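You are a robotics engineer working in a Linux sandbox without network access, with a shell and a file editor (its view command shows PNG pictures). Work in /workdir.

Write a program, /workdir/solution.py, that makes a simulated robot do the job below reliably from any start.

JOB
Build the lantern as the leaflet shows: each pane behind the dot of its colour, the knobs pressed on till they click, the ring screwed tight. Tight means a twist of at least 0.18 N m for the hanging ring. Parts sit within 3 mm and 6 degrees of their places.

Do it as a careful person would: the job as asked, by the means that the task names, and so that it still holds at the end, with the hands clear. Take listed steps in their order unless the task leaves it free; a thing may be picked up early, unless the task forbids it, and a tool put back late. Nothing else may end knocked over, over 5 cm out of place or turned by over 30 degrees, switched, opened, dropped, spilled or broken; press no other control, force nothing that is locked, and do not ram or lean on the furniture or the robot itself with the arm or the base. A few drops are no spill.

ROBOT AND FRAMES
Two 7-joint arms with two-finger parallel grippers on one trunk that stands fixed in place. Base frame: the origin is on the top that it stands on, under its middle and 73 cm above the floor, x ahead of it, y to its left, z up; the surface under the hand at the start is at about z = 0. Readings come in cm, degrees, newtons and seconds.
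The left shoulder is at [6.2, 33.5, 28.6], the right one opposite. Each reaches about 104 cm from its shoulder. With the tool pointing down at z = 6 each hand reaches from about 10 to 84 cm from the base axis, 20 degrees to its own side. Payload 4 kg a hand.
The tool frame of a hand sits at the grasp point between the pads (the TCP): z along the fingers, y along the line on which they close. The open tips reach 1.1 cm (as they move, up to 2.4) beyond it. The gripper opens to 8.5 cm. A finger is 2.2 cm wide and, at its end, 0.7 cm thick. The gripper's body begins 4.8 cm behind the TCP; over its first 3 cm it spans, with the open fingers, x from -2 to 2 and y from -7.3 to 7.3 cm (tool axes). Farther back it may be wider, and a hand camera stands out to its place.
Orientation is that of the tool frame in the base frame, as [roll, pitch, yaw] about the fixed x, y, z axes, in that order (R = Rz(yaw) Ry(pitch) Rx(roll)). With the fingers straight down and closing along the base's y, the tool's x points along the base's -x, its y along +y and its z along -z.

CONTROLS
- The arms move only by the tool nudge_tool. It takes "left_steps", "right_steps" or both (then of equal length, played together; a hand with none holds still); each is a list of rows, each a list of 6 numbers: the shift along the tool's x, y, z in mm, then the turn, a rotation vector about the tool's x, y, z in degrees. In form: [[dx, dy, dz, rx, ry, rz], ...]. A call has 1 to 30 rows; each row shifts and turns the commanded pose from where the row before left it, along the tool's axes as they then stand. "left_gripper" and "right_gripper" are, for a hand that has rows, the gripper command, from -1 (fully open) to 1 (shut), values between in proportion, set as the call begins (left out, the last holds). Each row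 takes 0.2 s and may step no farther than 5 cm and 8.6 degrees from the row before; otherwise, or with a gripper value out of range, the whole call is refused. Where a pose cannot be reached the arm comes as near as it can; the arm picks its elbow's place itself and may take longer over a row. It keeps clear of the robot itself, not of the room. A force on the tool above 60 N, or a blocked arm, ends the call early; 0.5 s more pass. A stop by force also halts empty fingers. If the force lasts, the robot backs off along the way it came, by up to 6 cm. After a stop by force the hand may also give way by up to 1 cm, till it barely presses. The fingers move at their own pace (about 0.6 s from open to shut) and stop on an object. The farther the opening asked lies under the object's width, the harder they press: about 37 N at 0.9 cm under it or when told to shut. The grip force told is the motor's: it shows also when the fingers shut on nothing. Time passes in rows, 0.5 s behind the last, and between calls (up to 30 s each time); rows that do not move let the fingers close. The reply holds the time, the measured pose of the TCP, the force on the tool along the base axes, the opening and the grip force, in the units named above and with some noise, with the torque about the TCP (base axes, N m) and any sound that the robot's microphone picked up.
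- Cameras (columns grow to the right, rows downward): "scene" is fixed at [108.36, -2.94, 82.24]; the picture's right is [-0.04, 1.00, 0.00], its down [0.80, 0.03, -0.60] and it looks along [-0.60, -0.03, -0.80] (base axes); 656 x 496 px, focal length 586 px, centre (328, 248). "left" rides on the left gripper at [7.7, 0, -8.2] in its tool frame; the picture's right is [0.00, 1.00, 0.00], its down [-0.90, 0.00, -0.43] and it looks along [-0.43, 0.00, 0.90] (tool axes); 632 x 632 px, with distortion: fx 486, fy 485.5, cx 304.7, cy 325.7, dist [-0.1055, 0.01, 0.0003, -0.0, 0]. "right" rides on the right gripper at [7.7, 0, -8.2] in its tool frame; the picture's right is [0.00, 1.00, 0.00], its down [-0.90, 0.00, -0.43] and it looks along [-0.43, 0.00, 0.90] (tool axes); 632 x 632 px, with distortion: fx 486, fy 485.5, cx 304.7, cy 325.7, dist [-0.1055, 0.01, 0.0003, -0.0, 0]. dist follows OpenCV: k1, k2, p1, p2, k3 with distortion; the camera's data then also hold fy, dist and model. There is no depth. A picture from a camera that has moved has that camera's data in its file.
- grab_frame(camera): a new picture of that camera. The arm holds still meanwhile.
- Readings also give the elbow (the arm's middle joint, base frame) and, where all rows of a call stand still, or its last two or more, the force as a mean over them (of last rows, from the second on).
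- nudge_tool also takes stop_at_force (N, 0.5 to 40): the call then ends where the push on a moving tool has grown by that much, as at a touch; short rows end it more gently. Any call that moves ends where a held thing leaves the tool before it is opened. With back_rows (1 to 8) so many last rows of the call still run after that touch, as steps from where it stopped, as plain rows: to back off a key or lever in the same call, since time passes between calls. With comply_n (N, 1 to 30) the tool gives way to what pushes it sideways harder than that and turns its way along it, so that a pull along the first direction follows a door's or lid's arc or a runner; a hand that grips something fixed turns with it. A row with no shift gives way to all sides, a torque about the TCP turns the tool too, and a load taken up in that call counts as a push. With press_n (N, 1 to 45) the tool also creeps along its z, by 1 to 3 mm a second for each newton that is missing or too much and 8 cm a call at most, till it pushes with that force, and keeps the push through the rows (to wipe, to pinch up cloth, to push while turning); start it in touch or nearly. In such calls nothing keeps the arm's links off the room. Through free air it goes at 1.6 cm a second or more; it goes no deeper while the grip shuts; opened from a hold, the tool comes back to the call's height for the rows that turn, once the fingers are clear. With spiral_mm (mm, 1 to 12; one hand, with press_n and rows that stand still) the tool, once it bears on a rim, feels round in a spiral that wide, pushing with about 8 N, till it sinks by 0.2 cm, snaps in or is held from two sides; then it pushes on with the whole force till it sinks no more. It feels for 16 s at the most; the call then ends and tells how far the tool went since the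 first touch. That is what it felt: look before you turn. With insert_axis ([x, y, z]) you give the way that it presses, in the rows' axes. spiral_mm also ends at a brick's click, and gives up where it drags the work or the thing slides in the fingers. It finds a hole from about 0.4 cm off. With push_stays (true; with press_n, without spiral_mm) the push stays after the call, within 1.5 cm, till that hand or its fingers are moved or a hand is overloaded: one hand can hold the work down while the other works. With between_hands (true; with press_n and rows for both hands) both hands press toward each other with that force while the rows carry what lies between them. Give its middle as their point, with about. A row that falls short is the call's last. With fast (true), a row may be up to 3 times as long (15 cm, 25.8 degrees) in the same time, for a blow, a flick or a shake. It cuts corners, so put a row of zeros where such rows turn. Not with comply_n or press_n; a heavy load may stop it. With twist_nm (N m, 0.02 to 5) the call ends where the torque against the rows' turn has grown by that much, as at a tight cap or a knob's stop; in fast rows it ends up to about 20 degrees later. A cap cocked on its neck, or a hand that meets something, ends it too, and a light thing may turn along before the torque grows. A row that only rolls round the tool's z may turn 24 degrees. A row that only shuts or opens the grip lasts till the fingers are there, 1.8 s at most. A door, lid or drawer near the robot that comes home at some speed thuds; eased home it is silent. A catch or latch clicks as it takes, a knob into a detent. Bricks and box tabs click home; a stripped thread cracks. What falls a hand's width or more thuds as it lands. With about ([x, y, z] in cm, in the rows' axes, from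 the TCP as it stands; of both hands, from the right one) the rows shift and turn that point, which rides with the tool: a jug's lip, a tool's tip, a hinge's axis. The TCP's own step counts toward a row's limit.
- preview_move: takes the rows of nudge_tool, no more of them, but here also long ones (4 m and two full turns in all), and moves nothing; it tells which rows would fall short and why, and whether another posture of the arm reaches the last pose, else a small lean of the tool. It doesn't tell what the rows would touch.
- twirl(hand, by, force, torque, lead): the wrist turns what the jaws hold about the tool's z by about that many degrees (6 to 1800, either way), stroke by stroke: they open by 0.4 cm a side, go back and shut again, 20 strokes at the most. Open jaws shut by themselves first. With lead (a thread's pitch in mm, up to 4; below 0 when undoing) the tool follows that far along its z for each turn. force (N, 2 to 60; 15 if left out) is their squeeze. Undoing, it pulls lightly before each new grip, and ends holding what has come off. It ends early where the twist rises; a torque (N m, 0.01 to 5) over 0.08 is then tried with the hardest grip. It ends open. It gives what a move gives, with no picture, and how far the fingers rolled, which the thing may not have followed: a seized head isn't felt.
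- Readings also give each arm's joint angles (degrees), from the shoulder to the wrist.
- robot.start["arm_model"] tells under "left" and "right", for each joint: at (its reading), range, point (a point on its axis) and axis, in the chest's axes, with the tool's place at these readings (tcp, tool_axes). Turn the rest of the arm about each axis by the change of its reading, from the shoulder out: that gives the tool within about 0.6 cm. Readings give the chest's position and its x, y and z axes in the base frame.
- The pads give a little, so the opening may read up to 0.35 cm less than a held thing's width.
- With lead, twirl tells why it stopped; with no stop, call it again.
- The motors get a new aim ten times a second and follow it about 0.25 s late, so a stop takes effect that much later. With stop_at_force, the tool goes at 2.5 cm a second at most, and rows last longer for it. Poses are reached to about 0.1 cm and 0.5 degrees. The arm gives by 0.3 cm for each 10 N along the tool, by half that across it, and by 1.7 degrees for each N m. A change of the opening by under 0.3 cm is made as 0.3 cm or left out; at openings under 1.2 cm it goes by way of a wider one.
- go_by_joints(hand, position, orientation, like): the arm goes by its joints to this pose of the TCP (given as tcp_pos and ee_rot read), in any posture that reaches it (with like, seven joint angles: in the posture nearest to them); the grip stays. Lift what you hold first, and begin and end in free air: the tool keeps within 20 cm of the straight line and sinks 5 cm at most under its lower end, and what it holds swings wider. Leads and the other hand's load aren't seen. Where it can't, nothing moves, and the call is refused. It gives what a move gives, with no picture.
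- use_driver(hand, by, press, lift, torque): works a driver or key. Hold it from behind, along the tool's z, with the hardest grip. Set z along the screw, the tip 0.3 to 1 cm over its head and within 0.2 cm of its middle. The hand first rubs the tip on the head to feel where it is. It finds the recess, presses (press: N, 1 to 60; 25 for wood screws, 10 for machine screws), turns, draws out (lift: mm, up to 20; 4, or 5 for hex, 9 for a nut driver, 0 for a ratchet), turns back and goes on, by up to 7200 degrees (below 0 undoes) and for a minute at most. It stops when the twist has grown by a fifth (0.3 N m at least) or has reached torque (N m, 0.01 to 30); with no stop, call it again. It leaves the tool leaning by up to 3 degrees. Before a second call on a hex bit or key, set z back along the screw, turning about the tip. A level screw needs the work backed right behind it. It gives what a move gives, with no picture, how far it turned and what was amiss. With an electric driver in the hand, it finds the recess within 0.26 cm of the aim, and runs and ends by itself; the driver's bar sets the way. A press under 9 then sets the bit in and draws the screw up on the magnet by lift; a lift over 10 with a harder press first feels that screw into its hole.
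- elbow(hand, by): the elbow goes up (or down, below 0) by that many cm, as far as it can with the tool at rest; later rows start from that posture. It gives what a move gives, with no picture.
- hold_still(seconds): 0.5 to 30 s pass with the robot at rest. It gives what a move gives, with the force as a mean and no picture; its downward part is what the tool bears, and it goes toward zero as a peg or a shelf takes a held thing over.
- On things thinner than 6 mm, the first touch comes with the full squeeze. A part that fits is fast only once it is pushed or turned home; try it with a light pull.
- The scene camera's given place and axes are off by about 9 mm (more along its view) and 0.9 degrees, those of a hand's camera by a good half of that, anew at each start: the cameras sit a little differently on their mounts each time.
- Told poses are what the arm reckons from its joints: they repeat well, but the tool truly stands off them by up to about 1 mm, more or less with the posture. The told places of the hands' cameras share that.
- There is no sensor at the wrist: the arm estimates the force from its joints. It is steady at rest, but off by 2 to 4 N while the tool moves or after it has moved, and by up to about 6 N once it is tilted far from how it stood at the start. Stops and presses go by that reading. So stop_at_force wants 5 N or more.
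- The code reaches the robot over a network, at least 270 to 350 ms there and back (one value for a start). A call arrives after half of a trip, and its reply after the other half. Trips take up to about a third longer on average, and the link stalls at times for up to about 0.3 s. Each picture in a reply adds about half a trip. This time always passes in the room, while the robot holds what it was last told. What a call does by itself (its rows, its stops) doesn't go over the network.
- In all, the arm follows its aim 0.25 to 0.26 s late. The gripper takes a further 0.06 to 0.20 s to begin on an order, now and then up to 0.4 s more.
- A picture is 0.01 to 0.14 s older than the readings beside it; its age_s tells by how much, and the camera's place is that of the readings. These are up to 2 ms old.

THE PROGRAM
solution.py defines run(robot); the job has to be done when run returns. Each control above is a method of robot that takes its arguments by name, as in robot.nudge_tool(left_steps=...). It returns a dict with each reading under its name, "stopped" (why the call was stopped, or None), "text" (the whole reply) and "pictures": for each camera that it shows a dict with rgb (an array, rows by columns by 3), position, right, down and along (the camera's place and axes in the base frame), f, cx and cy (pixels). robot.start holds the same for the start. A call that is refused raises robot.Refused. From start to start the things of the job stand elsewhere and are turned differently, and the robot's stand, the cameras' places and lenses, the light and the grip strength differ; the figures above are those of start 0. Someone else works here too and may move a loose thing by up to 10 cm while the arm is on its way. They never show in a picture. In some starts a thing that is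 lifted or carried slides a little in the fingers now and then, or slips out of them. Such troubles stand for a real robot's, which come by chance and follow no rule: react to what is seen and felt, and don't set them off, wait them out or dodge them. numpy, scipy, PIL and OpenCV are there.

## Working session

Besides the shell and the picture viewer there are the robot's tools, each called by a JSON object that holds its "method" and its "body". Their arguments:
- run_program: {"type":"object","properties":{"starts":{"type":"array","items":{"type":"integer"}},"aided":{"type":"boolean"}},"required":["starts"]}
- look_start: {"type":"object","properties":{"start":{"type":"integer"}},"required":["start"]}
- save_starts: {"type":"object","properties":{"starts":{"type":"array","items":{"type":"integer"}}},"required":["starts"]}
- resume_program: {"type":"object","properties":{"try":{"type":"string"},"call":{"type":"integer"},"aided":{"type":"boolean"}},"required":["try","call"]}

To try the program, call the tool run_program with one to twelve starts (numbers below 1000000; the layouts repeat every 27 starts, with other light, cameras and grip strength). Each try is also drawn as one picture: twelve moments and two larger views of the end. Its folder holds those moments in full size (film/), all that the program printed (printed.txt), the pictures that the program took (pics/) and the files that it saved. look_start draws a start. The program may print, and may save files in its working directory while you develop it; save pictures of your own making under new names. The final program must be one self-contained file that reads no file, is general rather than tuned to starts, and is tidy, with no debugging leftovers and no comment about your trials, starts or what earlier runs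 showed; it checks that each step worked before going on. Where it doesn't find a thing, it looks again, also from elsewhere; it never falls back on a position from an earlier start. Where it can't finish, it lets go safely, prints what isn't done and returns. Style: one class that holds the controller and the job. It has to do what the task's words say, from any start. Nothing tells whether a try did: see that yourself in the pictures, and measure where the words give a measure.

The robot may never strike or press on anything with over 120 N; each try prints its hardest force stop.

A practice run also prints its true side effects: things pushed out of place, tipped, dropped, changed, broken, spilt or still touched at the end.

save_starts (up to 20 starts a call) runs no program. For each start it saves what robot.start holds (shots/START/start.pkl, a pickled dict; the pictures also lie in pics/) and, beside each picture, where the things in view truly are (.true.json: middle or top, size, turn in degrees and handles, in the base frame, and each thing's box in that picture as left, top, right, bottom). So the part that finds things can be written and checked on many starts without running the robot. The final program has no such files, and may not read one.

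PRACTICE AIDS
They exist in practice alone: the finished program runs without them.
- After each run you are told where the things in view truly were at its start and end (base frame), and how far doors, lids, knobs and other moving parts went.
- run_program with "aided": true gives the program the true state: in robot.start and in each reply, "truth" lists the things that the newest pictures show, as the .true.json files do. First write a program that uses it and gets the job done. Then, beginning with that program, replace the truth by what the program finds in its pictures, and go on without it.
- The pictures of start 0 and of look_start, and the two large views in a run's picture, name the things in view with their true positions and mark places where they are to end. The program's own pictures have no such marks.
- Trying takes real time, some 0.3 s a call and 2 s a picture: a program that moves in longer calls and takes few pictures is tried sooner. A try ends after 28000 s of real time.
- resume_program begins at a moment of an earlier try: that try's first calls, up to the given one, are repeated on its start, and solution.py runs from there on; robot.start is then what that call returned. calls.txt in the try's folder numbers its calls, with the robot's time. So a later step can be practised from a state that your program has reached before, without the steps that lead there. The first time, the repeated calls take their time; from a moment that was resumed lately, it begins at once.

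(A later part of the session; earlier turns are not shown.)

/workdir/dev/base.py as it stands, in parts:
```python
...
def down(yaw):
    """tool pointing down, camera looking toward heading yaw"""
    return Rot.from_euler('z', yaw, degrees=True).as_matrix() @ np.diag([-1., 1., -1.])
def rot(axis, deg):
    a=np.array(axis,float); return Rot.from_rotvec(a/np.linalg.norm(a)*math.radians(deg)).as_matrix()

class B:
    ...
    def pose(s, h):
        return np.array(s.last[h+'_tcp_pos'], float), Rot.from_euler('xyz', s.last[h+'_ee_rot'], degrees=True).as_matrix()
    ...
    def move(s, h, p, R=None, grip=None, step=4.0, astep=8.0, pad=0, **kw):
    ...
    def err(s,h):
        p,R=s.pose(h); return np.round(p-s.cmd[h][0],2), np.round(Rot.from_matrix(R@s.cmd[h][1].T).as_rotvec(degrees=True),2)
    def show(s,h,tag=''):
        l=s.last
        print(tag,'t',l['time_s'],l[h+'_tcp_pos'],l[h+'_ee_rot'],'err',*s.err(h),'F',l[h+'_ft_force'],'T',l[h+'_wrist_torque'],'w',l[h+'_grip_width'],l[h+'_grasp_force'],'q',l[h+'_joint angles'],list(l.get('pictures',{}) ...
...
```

View /workdir/tmp/s.png

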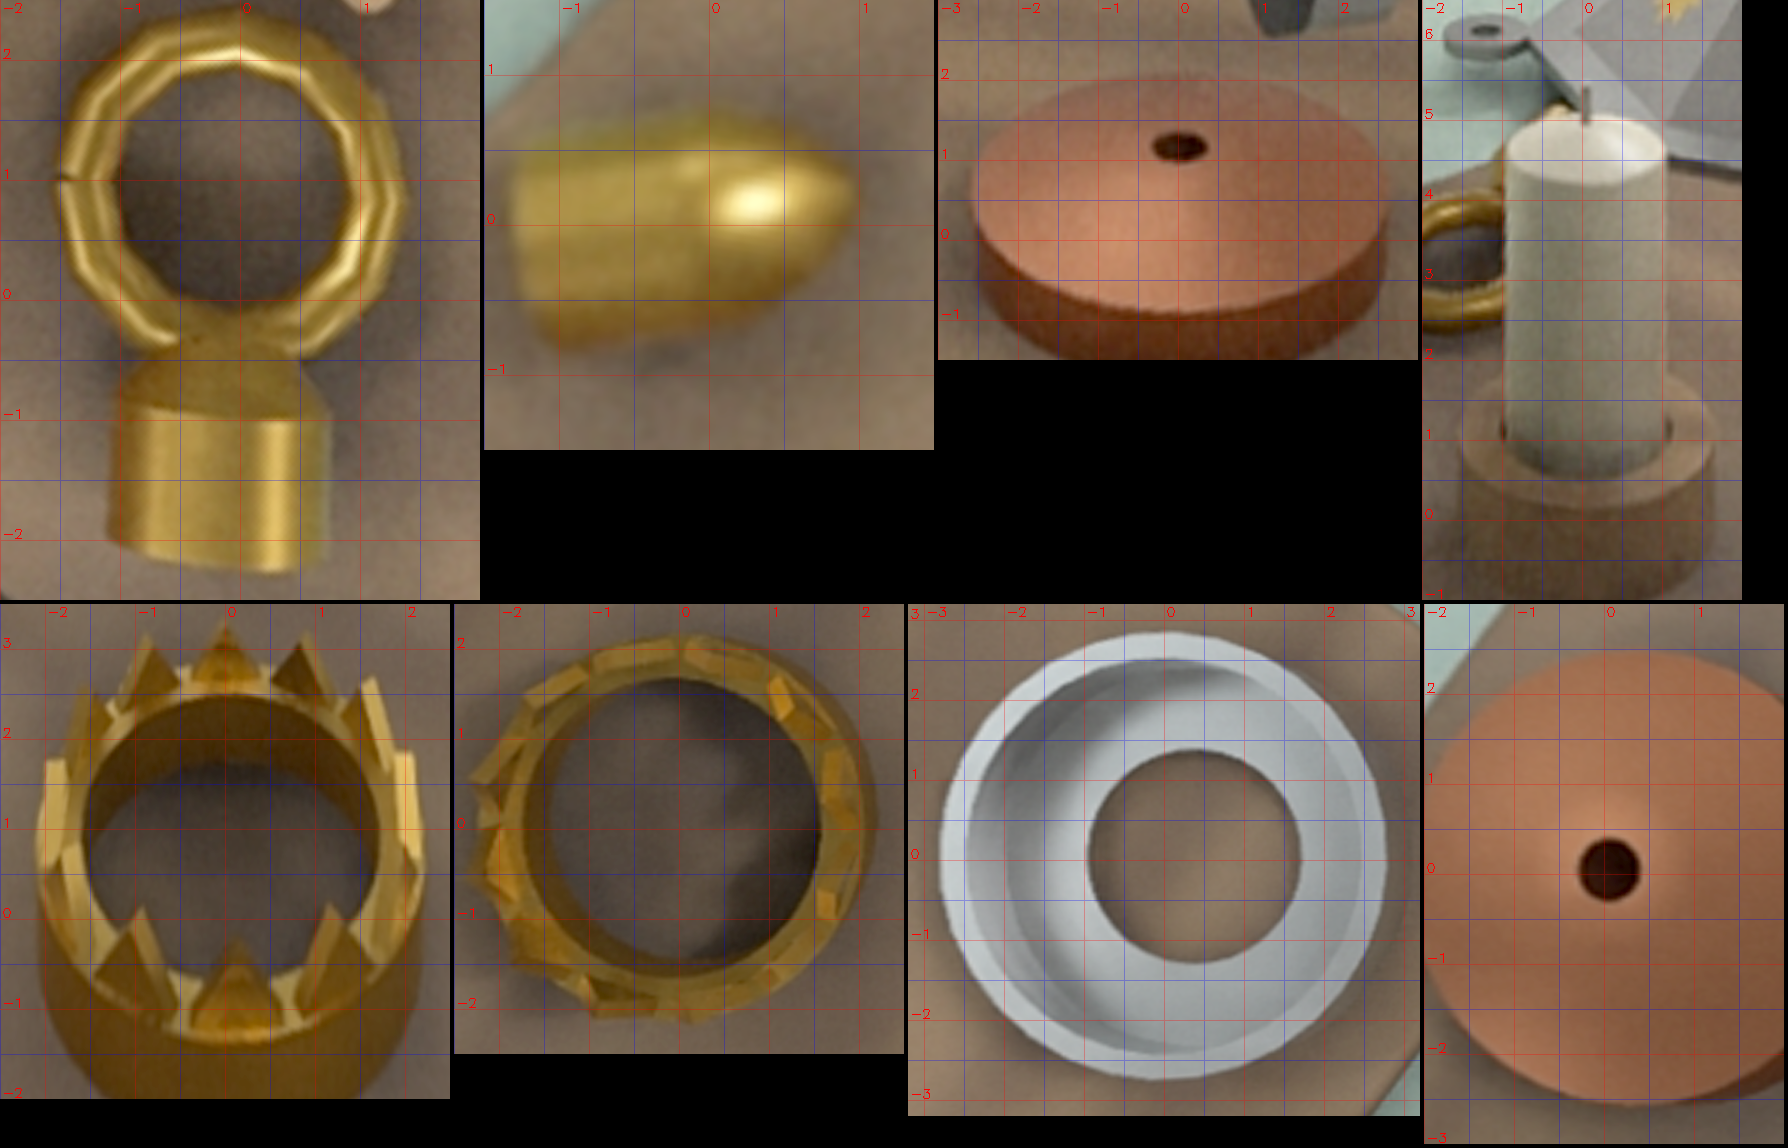

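```bash
cd /workdir; cat > dev/kin.py <<'E'
def turn(axis, deg):
    return cv2.Rodrigues(np.asarray(axis, float) * math.radians(deg))[0]
def fk(m, chest, q):
    R, t = np.eye(3), np.zeros(3); axes=[]; pts=[]
    for a, p, q0, qi in zip(np.array(m['axis']), np.array(m['point']), m['at'], q):
        axes.append(R @ a); pts.append(R @ p + t + chest)
        S = turn(a/np.linalg.norm(a), qi - q0)
        t = t + R @ (p - S @ p); R = R @ S
    return R @ m['tcp'] + t + chest, R @ np.array(m['tool_axes']).T, np.array(axes), np.array(pts)
def ik(m, chest, p, R, q3=0):
    w = p - 31*R[:,2] - chest - m['point'][0]
    q = np.array([m['axis'][0][2]*math.degrees(math.atan2(w[1], w[0])), 30, q3, 80, 0, 70, 0.])
    free=[0,1,3,4,5,6]
    for i in range(40):
        P, Q, A, O = fk(m, chest, q)
        if i==0:
            d=Q.T@R[:,0]; q[6]=math.degrees(math.atan2(d[1],d[0]))*np.sign(A[6]@Q[:,2]); continue
        e = np.r_[p-P, 20*Rot.from_matrix(R@Q.T).as_rotvec()]
        if np.abs(e).max()<.01: return (q+180)%360-180
        J = np.r_[np.cross(A, P-O).T, 20*A.T][:,free]
        d = np.degrees(np.linalg.solve(J.T@J+np.eye(6), J.T@e))
        q[free] += d*min(1, 25/np.abs(d).max())
E
cat > dev/e4.py <<'E'
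def run(robot):
    b=B(robot); chest=np.array(robot.start['chest position']); M=robot.start['arm_model']
    def gj(h,p,R):
        p=np.array(p,float); q=ik(M[h],chest,p,R); print('ik',np.round(q,1))
        b.last=robot.go_by_joints(hand=h,position=list(p),orientation=list(Rot.from_matrix(R).as_euler('xyz',degrees=True)),like=list(q)); b.cmd[h]=(p,R); b.show(h,'gj')
    def sh(h,tag):
        l=b.last; print(tag,l['time_s'],'err',*b.err(h),'F',l[h+'_ft_force'],'T',l[h+'_wrist_torque'],l['stopped'])
    gj('right',[45,-45,35],down(-90)); print(b.last['text'])
    h='left'
    gj(h,[55,10,25],down(170))
    for d in ([0,0,-4],[0,0,-1],[.1,0,0],[.05,0,0],[-.05,0,0],[-.05,0,0],[-.05,0,0],[0,.03,0],[0,.03,0],[0,.03,0],[0,-.03,0],[0,0,-.3],[0,0,-.3],[0,0,-1],[0,0,-5],[0,0,0],[0,0,0]):
        b.move(h,b.cmd[h][0]+d); sh(h,str(d))
    gj(h,[55,10,14],down(90))
    b.move(h,[55,10,4],grip=1); sh(h,'down')
    b.last=robot.hold_still(seconds=.5); sh(h,'still')
    b.move(h,[55,10,1.5],step=.1,stop_at_force=6); sh(h,'touch'); print(b.last['text'])
    b.last=robot.hold_still(seconds=.5); sh(h,'still')
    for d in (0,-.1,-.1,-.1,.1,.1,.1,.1,.1,.1):
        b.move(h,b.cmd[h][0]+[0,0,d],pad=2); sh(h,str(d)+str(b.last[h+'_tcp_pos']))
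    b.move(h,[55,10,10],grip=-1); sh(h,'up')
    for a in (20,20,-20,-20):
        b.move(h,b.cmd[h][0],b.cmd[h][1]@rot([0,0,1],a),astep=4,twist_nm=.05); sh(h,'roll')
    b.move(h,[55,10,30]); 
    gj(h,[30,25,25],down(240))
    gj(h,[45,5,25],down(30))
    g=robot.grab_frame(camera='scene')
    for i in range(3):
        g=robot.grab_frame(camera=h)['pictures'][h]; p,R=b.pose(h); print(R.T@(g['position']-p), R.T@g['along'],R.T@g['right'])
E
cat dev/base.py dev/kin.py dev/e4.py > solution.py; python3 - <<'E'
import pickle,numpy as np
from scipy.spatial.transform import Rotation as Rot
for s in (0,1,2,3,4,24):
    d=pickle.load(open(f'shots/{s}/start.pkl','rb'))
    for h in ('left','right'):
        R=Rot.from_euler('xyz',d[h+'_ee_rot'],degrees=True).as_matrix(); g=d['pictures'][h]
        print(s,h,(R.T@(g['position']-d[h+'_tcp_pos'])).round(2),(R.T@g['along']).round(4), (np.array(d['arm_model'][h]['tcp'])+d['chest position']-d[h+'_tcp_pos']).round(2))
E
```

```text
0 left [ 7.61 -0.01 -8.06] [-4.308e-01 -3.000e-04  9.025e-01] [-0.01  0.    0.  ]
0 right [ 7.68  0.11 -8.14] [-0.4294 -0.001   0.9031] [-0.01  0.   -0.01]
1 left [ 7.62  0.01 -8.07] [-0.4325  0.0019  0.9016] [ 0.    0.   -0.02]
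1 right [ 7.68  0.1  -8.16] [-0.4311  0.0028  0.9023] [ 0.   -0.02 -0.03]
2 left [ 7.65  0.   -8.05] [-4.298e-01 -3.000e-04  9.029e-01] [-0.01 -0.02  0.01]
2 right [ 7.69  0.1  -8.17] [-4.297e-01  5.000e-04  9.030e-01] [-0.01 -0.01  0.02]
3 left [ 7.63 -0.02 -8.03] [-0.4316  0.0017  0.902 ] [ 0.   -0.04  0.  ]
3 right [ 7.66  0.09 -8.14] [-4.317e-01  1.000e-04  9.020e-01] [ 0.01 -0.05  0.02]
4 left [ 7.62  0.02 -8.05] [-0.4321  0.0015  0.9018] [ 0.01 -0.02  0.01]
4 right [ 7.67  0.13 -8.2 ] [-4.313e-01  3.000e-04  9.023e-01] [ 0.   -0.02  0.05]
24 left [ 7.65  0.03 -8.04] [-0.4303  0.001   0.9027] [0.02 0.03 0.  ]
24 right [ 7.7   0.12 -8.14] [-4.305e-01 -5.000e-04  9.026e-01] [0.   0.02 0.  ]
```

{"method": "run_program", "body": {"starts": [0]}}

```text
start 0: the program ran to its end; ended at 93 s after 46 calls; force stops 0; side effects: none; picture: runs/007_start0/film.png
truly, at the start (base frame, cm): lantern frame middle [43.0, -3.7, 7.6], turned -46.0 degrees; lantern candlestick middle [37.4, 12.7, 4.6], turned -47.0 degrees; drip pan middle [40.7, 22.2, 1.4], turned 143.0 degrees; lantern candle middle [25.4, 18.0, 3.3], turned 104.0 degrees; red lantern pane middle [65.2, -19.0, 6.8], turned 135.0 degrees; yellow lantern pane middle [66.0, -28.0, 6.8], turned 135.0 degrees; green lantern pane middle [67.2, -12.7, 6.8], turned 135.0 degrees; blue lantern pane middle [72.3, -26.0, 6.8], turned 135.0 degrees; red lantern pane middle [57.0, -27.2, 6.8], turned 135.0 degrees; yellow lantern pane middle [74.2, -19.8, 6.8], turned 135.0 degrees; green lantern pane middle [59.0, -20.9, 6.8], turned 135.0 degrees; blue lantern pane middle [64.1, -34.2, 6.8], turned 135.0 degrees; lantern roof middle [14.6, 12.1, 5.0], turned 45.0 degrees; lantern crown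 middle [31.5, 25.5, 1.7], turned -137.0 degrees; smoke hood middle [24.5, 31.1, 1.4], turned -92.0 degrees; acorn knob middle [69.7, -6.7, 1.9], turned 135.0 degrees
truly, at the end (base frame, cm): lantern frame middle [43.0, -3.7, 7.6], turned -46.0 degrees; lantern candlestick middle [37.4, 12.7, 4.6], turned -47.0 degrees; drip pan middle [40.7, 22.2, 1.4], turned 143.0 degrees; lantern candle middle [25.4, 18.0, 3.3], turned 104.0 degrees; red lantern pane middle [65.2, -19.0, 6.8], turned 135.0 degrees; yellow lantern pane middle [66.0, -28.0, 6.8], turned 135.0 degrees; green lantern pane middle [67.2, -12.7, 6.8], turned 135.0 degrees; blue lantern pane middle [72.3, -26.0, 6.8], turned 135.0 degrees; red lantern pane middle [57.0, -27.2, 6.8], turned 135.0 degrees; yellow lantern pane middle [74.2, -19.8, 6.8], turned 135.0 degrees; green lantern pane middle [59.0, -20.9, 6.8], turned 135.0 degrees; blue lantern pane middle [64.1, -34.2, 6.8], turned 135.0 degrees; lantern roof middle [14.6, 12.1, 5.0], turned 45.0 degrees; lantern crown middle [31.5, 25.5, 1.7], turned -137.0 degrees; smoke hood middle [24.5, 31.1, 1.4], turned -92.0 degrees; acorn knob middle [69.7, -6.7, 1.9], turned 135.0 degrees
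 amount asked; the commanded pose is now the measured one
roll 66.0 err [0. 0. 0.] [0. 0. 0.] F [0.0, 0.9, -1.8] T [-0.09, 0.05, 0.07] stopped in row 5 (left hand): the torque grew by the amount asked; the commanded pose is now the measured one
SHORT (array([0.03, 0.04, 0.03]), array([  0.1,  -0.1, -15.8])) w: [14.91, -36.71, 69.51]
left joints allow a turn about the tool's z of: [120.0, -310.0]
chest position: [-0.01, -0.0, 28.57]
chest axes: [[1.0, 0.0, 0.0], [0.0, 1.0, 0.0], [0.0, 0.0, 1.0]]
stopped in row 3 (left hand): the torque grew by the amount asked; the commanded pose is now the measured one
STOPPED stopped in row 3 (left hand): the torque grew by the amount asked; the commanded pose is now the measured one
roll 67.5 err [0. 0. 0.] [0. 0. 0.] F [0.6, 1.7, -0.4] T [-0.09, 0.01, -0.15] stopped in row 3 (left hand): the torque grew by the amount asked; the commanded pose is now the measured one
SHORT (array([-0.03, -0.02, -0.01]), array([ 1.40e-01,  1.00e-02, -1.23e+01])) w: [14.91, -36.71, 69.51]
left joints allow a turn about the tool's z of: [130.0, -300.0]
chest position: [-0.01, -0.0, 28.57]
chest axes: [[1.0, 0.0, 0.0], [0.0, 1.0, 0.0], [0.0, 0.0, 1.0]]
stopped in row 4 (left hand): the torque grew by the amount asked; the commanded pose is now the measured one
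STOPPED stopped in row 4 (left hand): the torque grew by the amount asked; the commanded pose is now the measured one
roll 69.1 err [0. 0. 0.] [0. 0. 0.] F [0.2, 1.4, -0.7] T [-0.18, -0.2, -0.3] stopped in row 4 (left hand): the torque grew by the amount asked; the commanded pose is now the measured one
ik [ 18.1  -3.4   0.  121.2  -0.   62.3 -78.1]
gj t 80.1 [30.0, 24.97, 25.02] [179.9, 0.0, 59.8] err [ 0.   -0.03  0.02] [-0.05 -0.09 -0.2 ] F [1.6, 0.5, 0.6] T [0.05, 0.25, -0.08] w 8.53 0.1 q [20.0, -3.6, 1.7, 121.3, 0.1, 62.2, -78.1] []
ik [ 35.5  25.9   0.   83.6  -0.   70.5 114.5]
gj t 90.8 [45.02, 5.02, 24.96] [180.0, 0.1, -150.0] err [ 0.02  0.02 -0.04] [ 0.05 -0.09  0.  ] F [-0.2, 1.5, 0.1] T [-0.43, -0.02, -0.04] w 8.53 0.0 q [33.4, 26.1, -3.2, 83.5, 1.6, 70.5, 113.1] []
[ 7.59938567 -0.0268773  -8.0632757 ] [-4.30358924e-01  7.31102460e-04  9.02652492e-01] [ 9.79080187e-05  1.00002800e+00 -8.00172100e-04]
[ 7.59938567 -0.0268773  -8.0632757 ] [-4.30358924e-01  7.31102460e-04  9.02652492e-01] [ 9.79080187e-05  1.00002800e+00 -8.00172100e-04]
[ 7.59940312 -0.0268773  -8.05327572] [-4.30358924e-01  7.31102460e-04  9.02652492e-01] [ 9.79080187e-05  1.00002800e+00 -8.00172100e-04]
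```

```bash
cd /workdir; R=$(ls -d runs/*start0 | tail -1); grep -v "^right_\|^chest\|elbow" $R/printed.txt | cut -c1-220 | head -60
```

```text
ik [-17.3  13.2   0.   83.4  -0.   83.4 107.3]
gj t 4.1 [45.0, -45.02, 35.01] [-180.0, -0.2, 90.0] err [ 0.   -0.02  0.01] [ 0.2  0.  -0. ] F [0.6, -0.3, 1.1] T [-0.03, 0.14, 0.02] w 8.53 0.1 q [-19.5, 13.3, -2.7, 83.2, 0.4, 83.6, 106.8] []
time_s: 4.1
left_tcp_pos: [45.51, 6.6, 37.25]
left_ee_rot: [180.0, 0.0, 180.0]
left_ft_force: [0.1, 0.0, -0.1]
left_wrist_torque: [-0.01, 0.02, 0.0]
left_grip_width: 8.53
left_grasp_force: 0.0
left_joint angles: [26.6, 23.1, -11.6, 65.9, 4.5, 91.4, 142.8]
ik [ 25.   34.1   0.   69.6  -0.   76.3 -15. ]
gj t 13.0 [55.03, 9.98, 24.97] [179.9, 0.1, -10.0] err [ 0.03 -0.02 -0.03] [-0.08  0.12  0.  ] F [0.8, 0.4, -0.9] T [-0.11, 0.17, -0.16] w 8.53 0.0 q [25.6, 34.2, 1.3, 69.6, -0.9, 76.3, -14.3] []
[0, 0, -4] 14.3 err [-0.03  0.01 -0.08] [-0.08  0.12  0.  ] F [2.1, 0.0, -0.1] T [0.02, 0.32, -0.18] None
[0, 0, -1] 15.4 err [-0.01 -0.01 -0.07] [-0.08  0.12  0.  ] F [1.0, -0.7, 0.1] T [0.12, 0.23, -0.13] None
[0.1, 0, 0] 16.4 err [ 0.01 -0.01  0.  ] [-0.08  0.12  0.  ] F [-0.1, 1.7, 0.3] T [-0.19, 0.08, -0.16] None
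[0.05, 0, 0] 17.5 err [0.06 0.01 0.01] [-0.1   0.02 -0.  ] F [0.1, 0.7, 0.6] T [-0.12, 0.11, -0.15] None
[-0.05, 0, 0] 18.6 err [0.07 0.   0.01] [-0.1   0.02 -0.  ] F [-0.2, -0.8, 0.8] T [0.1, 0.09, -0.17] None
[-0.05, 0, 0] 19.6 err [-0.01 -0.02 -0.02] [-0.08  0.12  0.  ] F [0.5, 0.0, -0.4] T [-0.02, 0.18, -0.16] None
[-0.05, 0, 0] 20.8 err [ 0.05 -0.02 -0.02] [-0.08  0.12  0.  ] F [0.5, 0.1, -0.4] T [-0.02, 0.18, -0.16] None
[0, 0.03, 0] 21.9 err [ 0.05 -0.05 -0.02] [-0.08  0.12  0.  ] F [0.5, -0.1, -0.4] T [-0.01, 0.17, -0.16] None
[0, 0.03, 0] 23.0 err [ 0.04  0.06 -0.01] [-0.08  0.12  0.  ] F [-0.3, 0.2, -0.7] T [-0.07, 0.08, -0.2] None
[0, 0.03, 0] 24.0 err [ 0.04  0.01 -0.01] [-0.08  0.12  0.  ] F [-0.3, 0.1, -0.7] T [-0.07, 0.08, -0.2] None
[0, -0.03, 0] 25.1 err [ 0.04  0.05 -0.01] [-0.08  0.12  0.  ] F [-0.2, 0.1, -0.7] T [-0.07, 0.08, -0.19] None
[0, 0, -0.3] 26.2 err [-0.02  0.04  0.01] [-0.08  0.12  0.  ] F [-0.7, 1.1, 0.0] T [-0.25, -0.01, -0.1] None
[0, 0, -0.3] 27.2 err [-0.01  0.05  0.  ] [-0.08  0.12  0.  ] F [0.6, 1.0, 1.0] T [-0.19, 0.16, -0.07] None
[0, 0, -1] 28.3 err [0.01 0.   0.  ] [-0.08  0.12  0.  ] F [0.8, 0.2, -0.4] T [-0.04, 0.29, -0.02] None
[0, 0, -5] 29.6 err [ 0.04 -0.03  0.04] [-0.08  0.12  0.  ] F [0.3, 0.3, 0.3] T [-0.02, 0.05, 0.07] None
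[0, 0, 0] 30.7 err [-0.01 -0.01  0.  ] [-0.08  0.12  0.  ] F [-0.8, 0.6, -0.5] T [-0.03, -0.14, 0.07] None
[0, 0, 0] 31.7 err [-0.   -0.01  0.  ] [-0.08  0.12  0.  ] F [-0.7, 0.5, -0.5] T [-0.01, -0.15, 0.07] None
ik [25.  39.9  0.  80.4  0.  59.6 65. ]
gj t 36.8 [54.95, 10.01, 13.93] [-179.9, 0.0, -90.2] err [-0.05  0.01 -0.07] [-0.  -0.1 -0.2] F [-0.4, 0.9, -0.7] T [-0.18, -0.26, 0.15] w 8.53 0.0 q [23.5, 39.9, -2.7, 80.6, 2.1, 59.3, 63.5] []
down 38.4 err [-0.05  0.05 -0.03] [ 0.   0.  -0.1] F [0.8, 0.1, -0.5] T [0.18, 0.01, -0.15] None
still 39.8 err [-0.02  0.02  0.02] [-0.1  0.  -0.1] F [2.1, -0.7, -0.6] T [0.28, 0.17, -0.11] None
SHORT (array([-0.03,  0.02,  0.91]), array([-0.1,  0. , -0.1])) bout the tool's z of: [150.0, -290.0]
stopped in row 20 (left hand): the force on the tool changed by as much as was asked; the commanded pose now lies on the row's line, as far along as the tool got
STOPPED stopped in row 20 (left hand): the force on the tool changed by as much as was asked; the commanded pose now lies on the row's line, as far along as the tool got
touch 44.6 err [0. 0. 0.] [0. 0. 0.] F [0.7, 0.9, 0.2] T [0.01, 0.12, 0.03] stopped in row 20 (left hand): the force on the tool changed by as much as was asked; the commanded pose now lies on the row's line, as far alon
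time_s: 44.6
left_tcp_pos: [54.97, 10.02, 2.41]
left_ee_rot: [180.0, -0.1, -90.1]
left_ft_force: [0.7, 0.9, 0.2]
left_wrist_torque: [0.01, 0.12, 0.03]
left_grip_width: 0.0
left_grasp_force: 29.8
left_joint angles: [24.0, 49.7, -1.6, 85.9, 1.7, 44.4, 63.8]
left joints allow a turn about the tool's z of: [150.0, -290.0]
stopped in row 20 (left hand): the force on the tool changed by as much as was asked; the commanded pose now lies on the row's line, as far along as the tool got
still 46.0 err [ 0.02 -0.01  0.  ] [0. 0. 0.] F [1.0, 0.8, 0.0] T [0.0, 0.13, 0.03] None
0[54.99, 10.01, 2.41] 47.5 err [ 0.02 -0.01  0.  ] [0. 0. 0.] F [1.1, 0.7, -0.1] T [0.01, 0.12, 0.02] None
-0.1[54.99, 10.01, 2.4] 49.0 err [ 0.02 -0.01  0.09] [ 0.1 -0.   0. ] F [0.5, 1.0, 2.2] T [0.03, 0.14, 0.05] None
-0.1[54.99, 10.01, 2.4] 50.5 err [ 0.02 -0.01  0.19] [ 0.1 -0.   0. ] F [-0.2, 1.2, 4.1] T [0.06, 0.15, 0.04] None
-0.1[54.99, 10.01, 2.4] 52.0 err [ 0.02 -0.01  0.29] [ 0.1 -0.   0. ] F [-0.9, 1.6, 5.9] T [0.04, 0.17, 0.05] None
0.1[54.99, 10.01, 2.4] 53.5 err [ 0.02 -0.01  0.19] [ 0.1 -0.   0. ] F [-0.2, 1.2, 4.2] T [0.06, 0.16, 0.04] None
0.1[54.99, 10.01, 2.4] 54.9 err [ 0.02 -0.01  0.09] [ 0.1 -0.   0. ] F [0.3, 1.0, 2.5] T [0.04, 0.13, 0.03] None
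0.1[54.99, 10.01, 2.41] 56.4 err [ 0.02 -0.01  0.  ] [0. 0. 0.] F [1.1, 0.7, 0.0] T [-0.01, 0.11, 0.02] None
0.1[54.99, 10.01, 2.52] 57.9 err [ 0.02 -0.01  0.01] [0. 0. 0.] F [1.3, 0.3, 0.3] T [0.02, 0.14, -0.03] None
0.1[54.98, 10.01, 2.6] 59.4 err [ 0.01 -0.01 -0.01] [0. 0. 0.] F [0.3, -0.2, -0.5] T [0.07, 0.01, -0.04] None
0.1[54.95, 10.03, 2.7] 60.9 err [-0.02  0.01 -0.01] [0. 0. 0.] F [1.4, 0.3, -1.2] T [0.01, 0.23, -0.06] None
up 62.4 err [0.02 0.03 0.06] [-0.1 -0.3  0. ] F [2.0, 0.5, -0.6] T [-0.03, 0.31, 0.13] None
roll 64.2 err [ 0.01 -0.02  0.01] [-0.1  -0.25  0.1 ] F [1.1, 0.9, -0.7] T [-0.18, -0.1, -0.08] None
```

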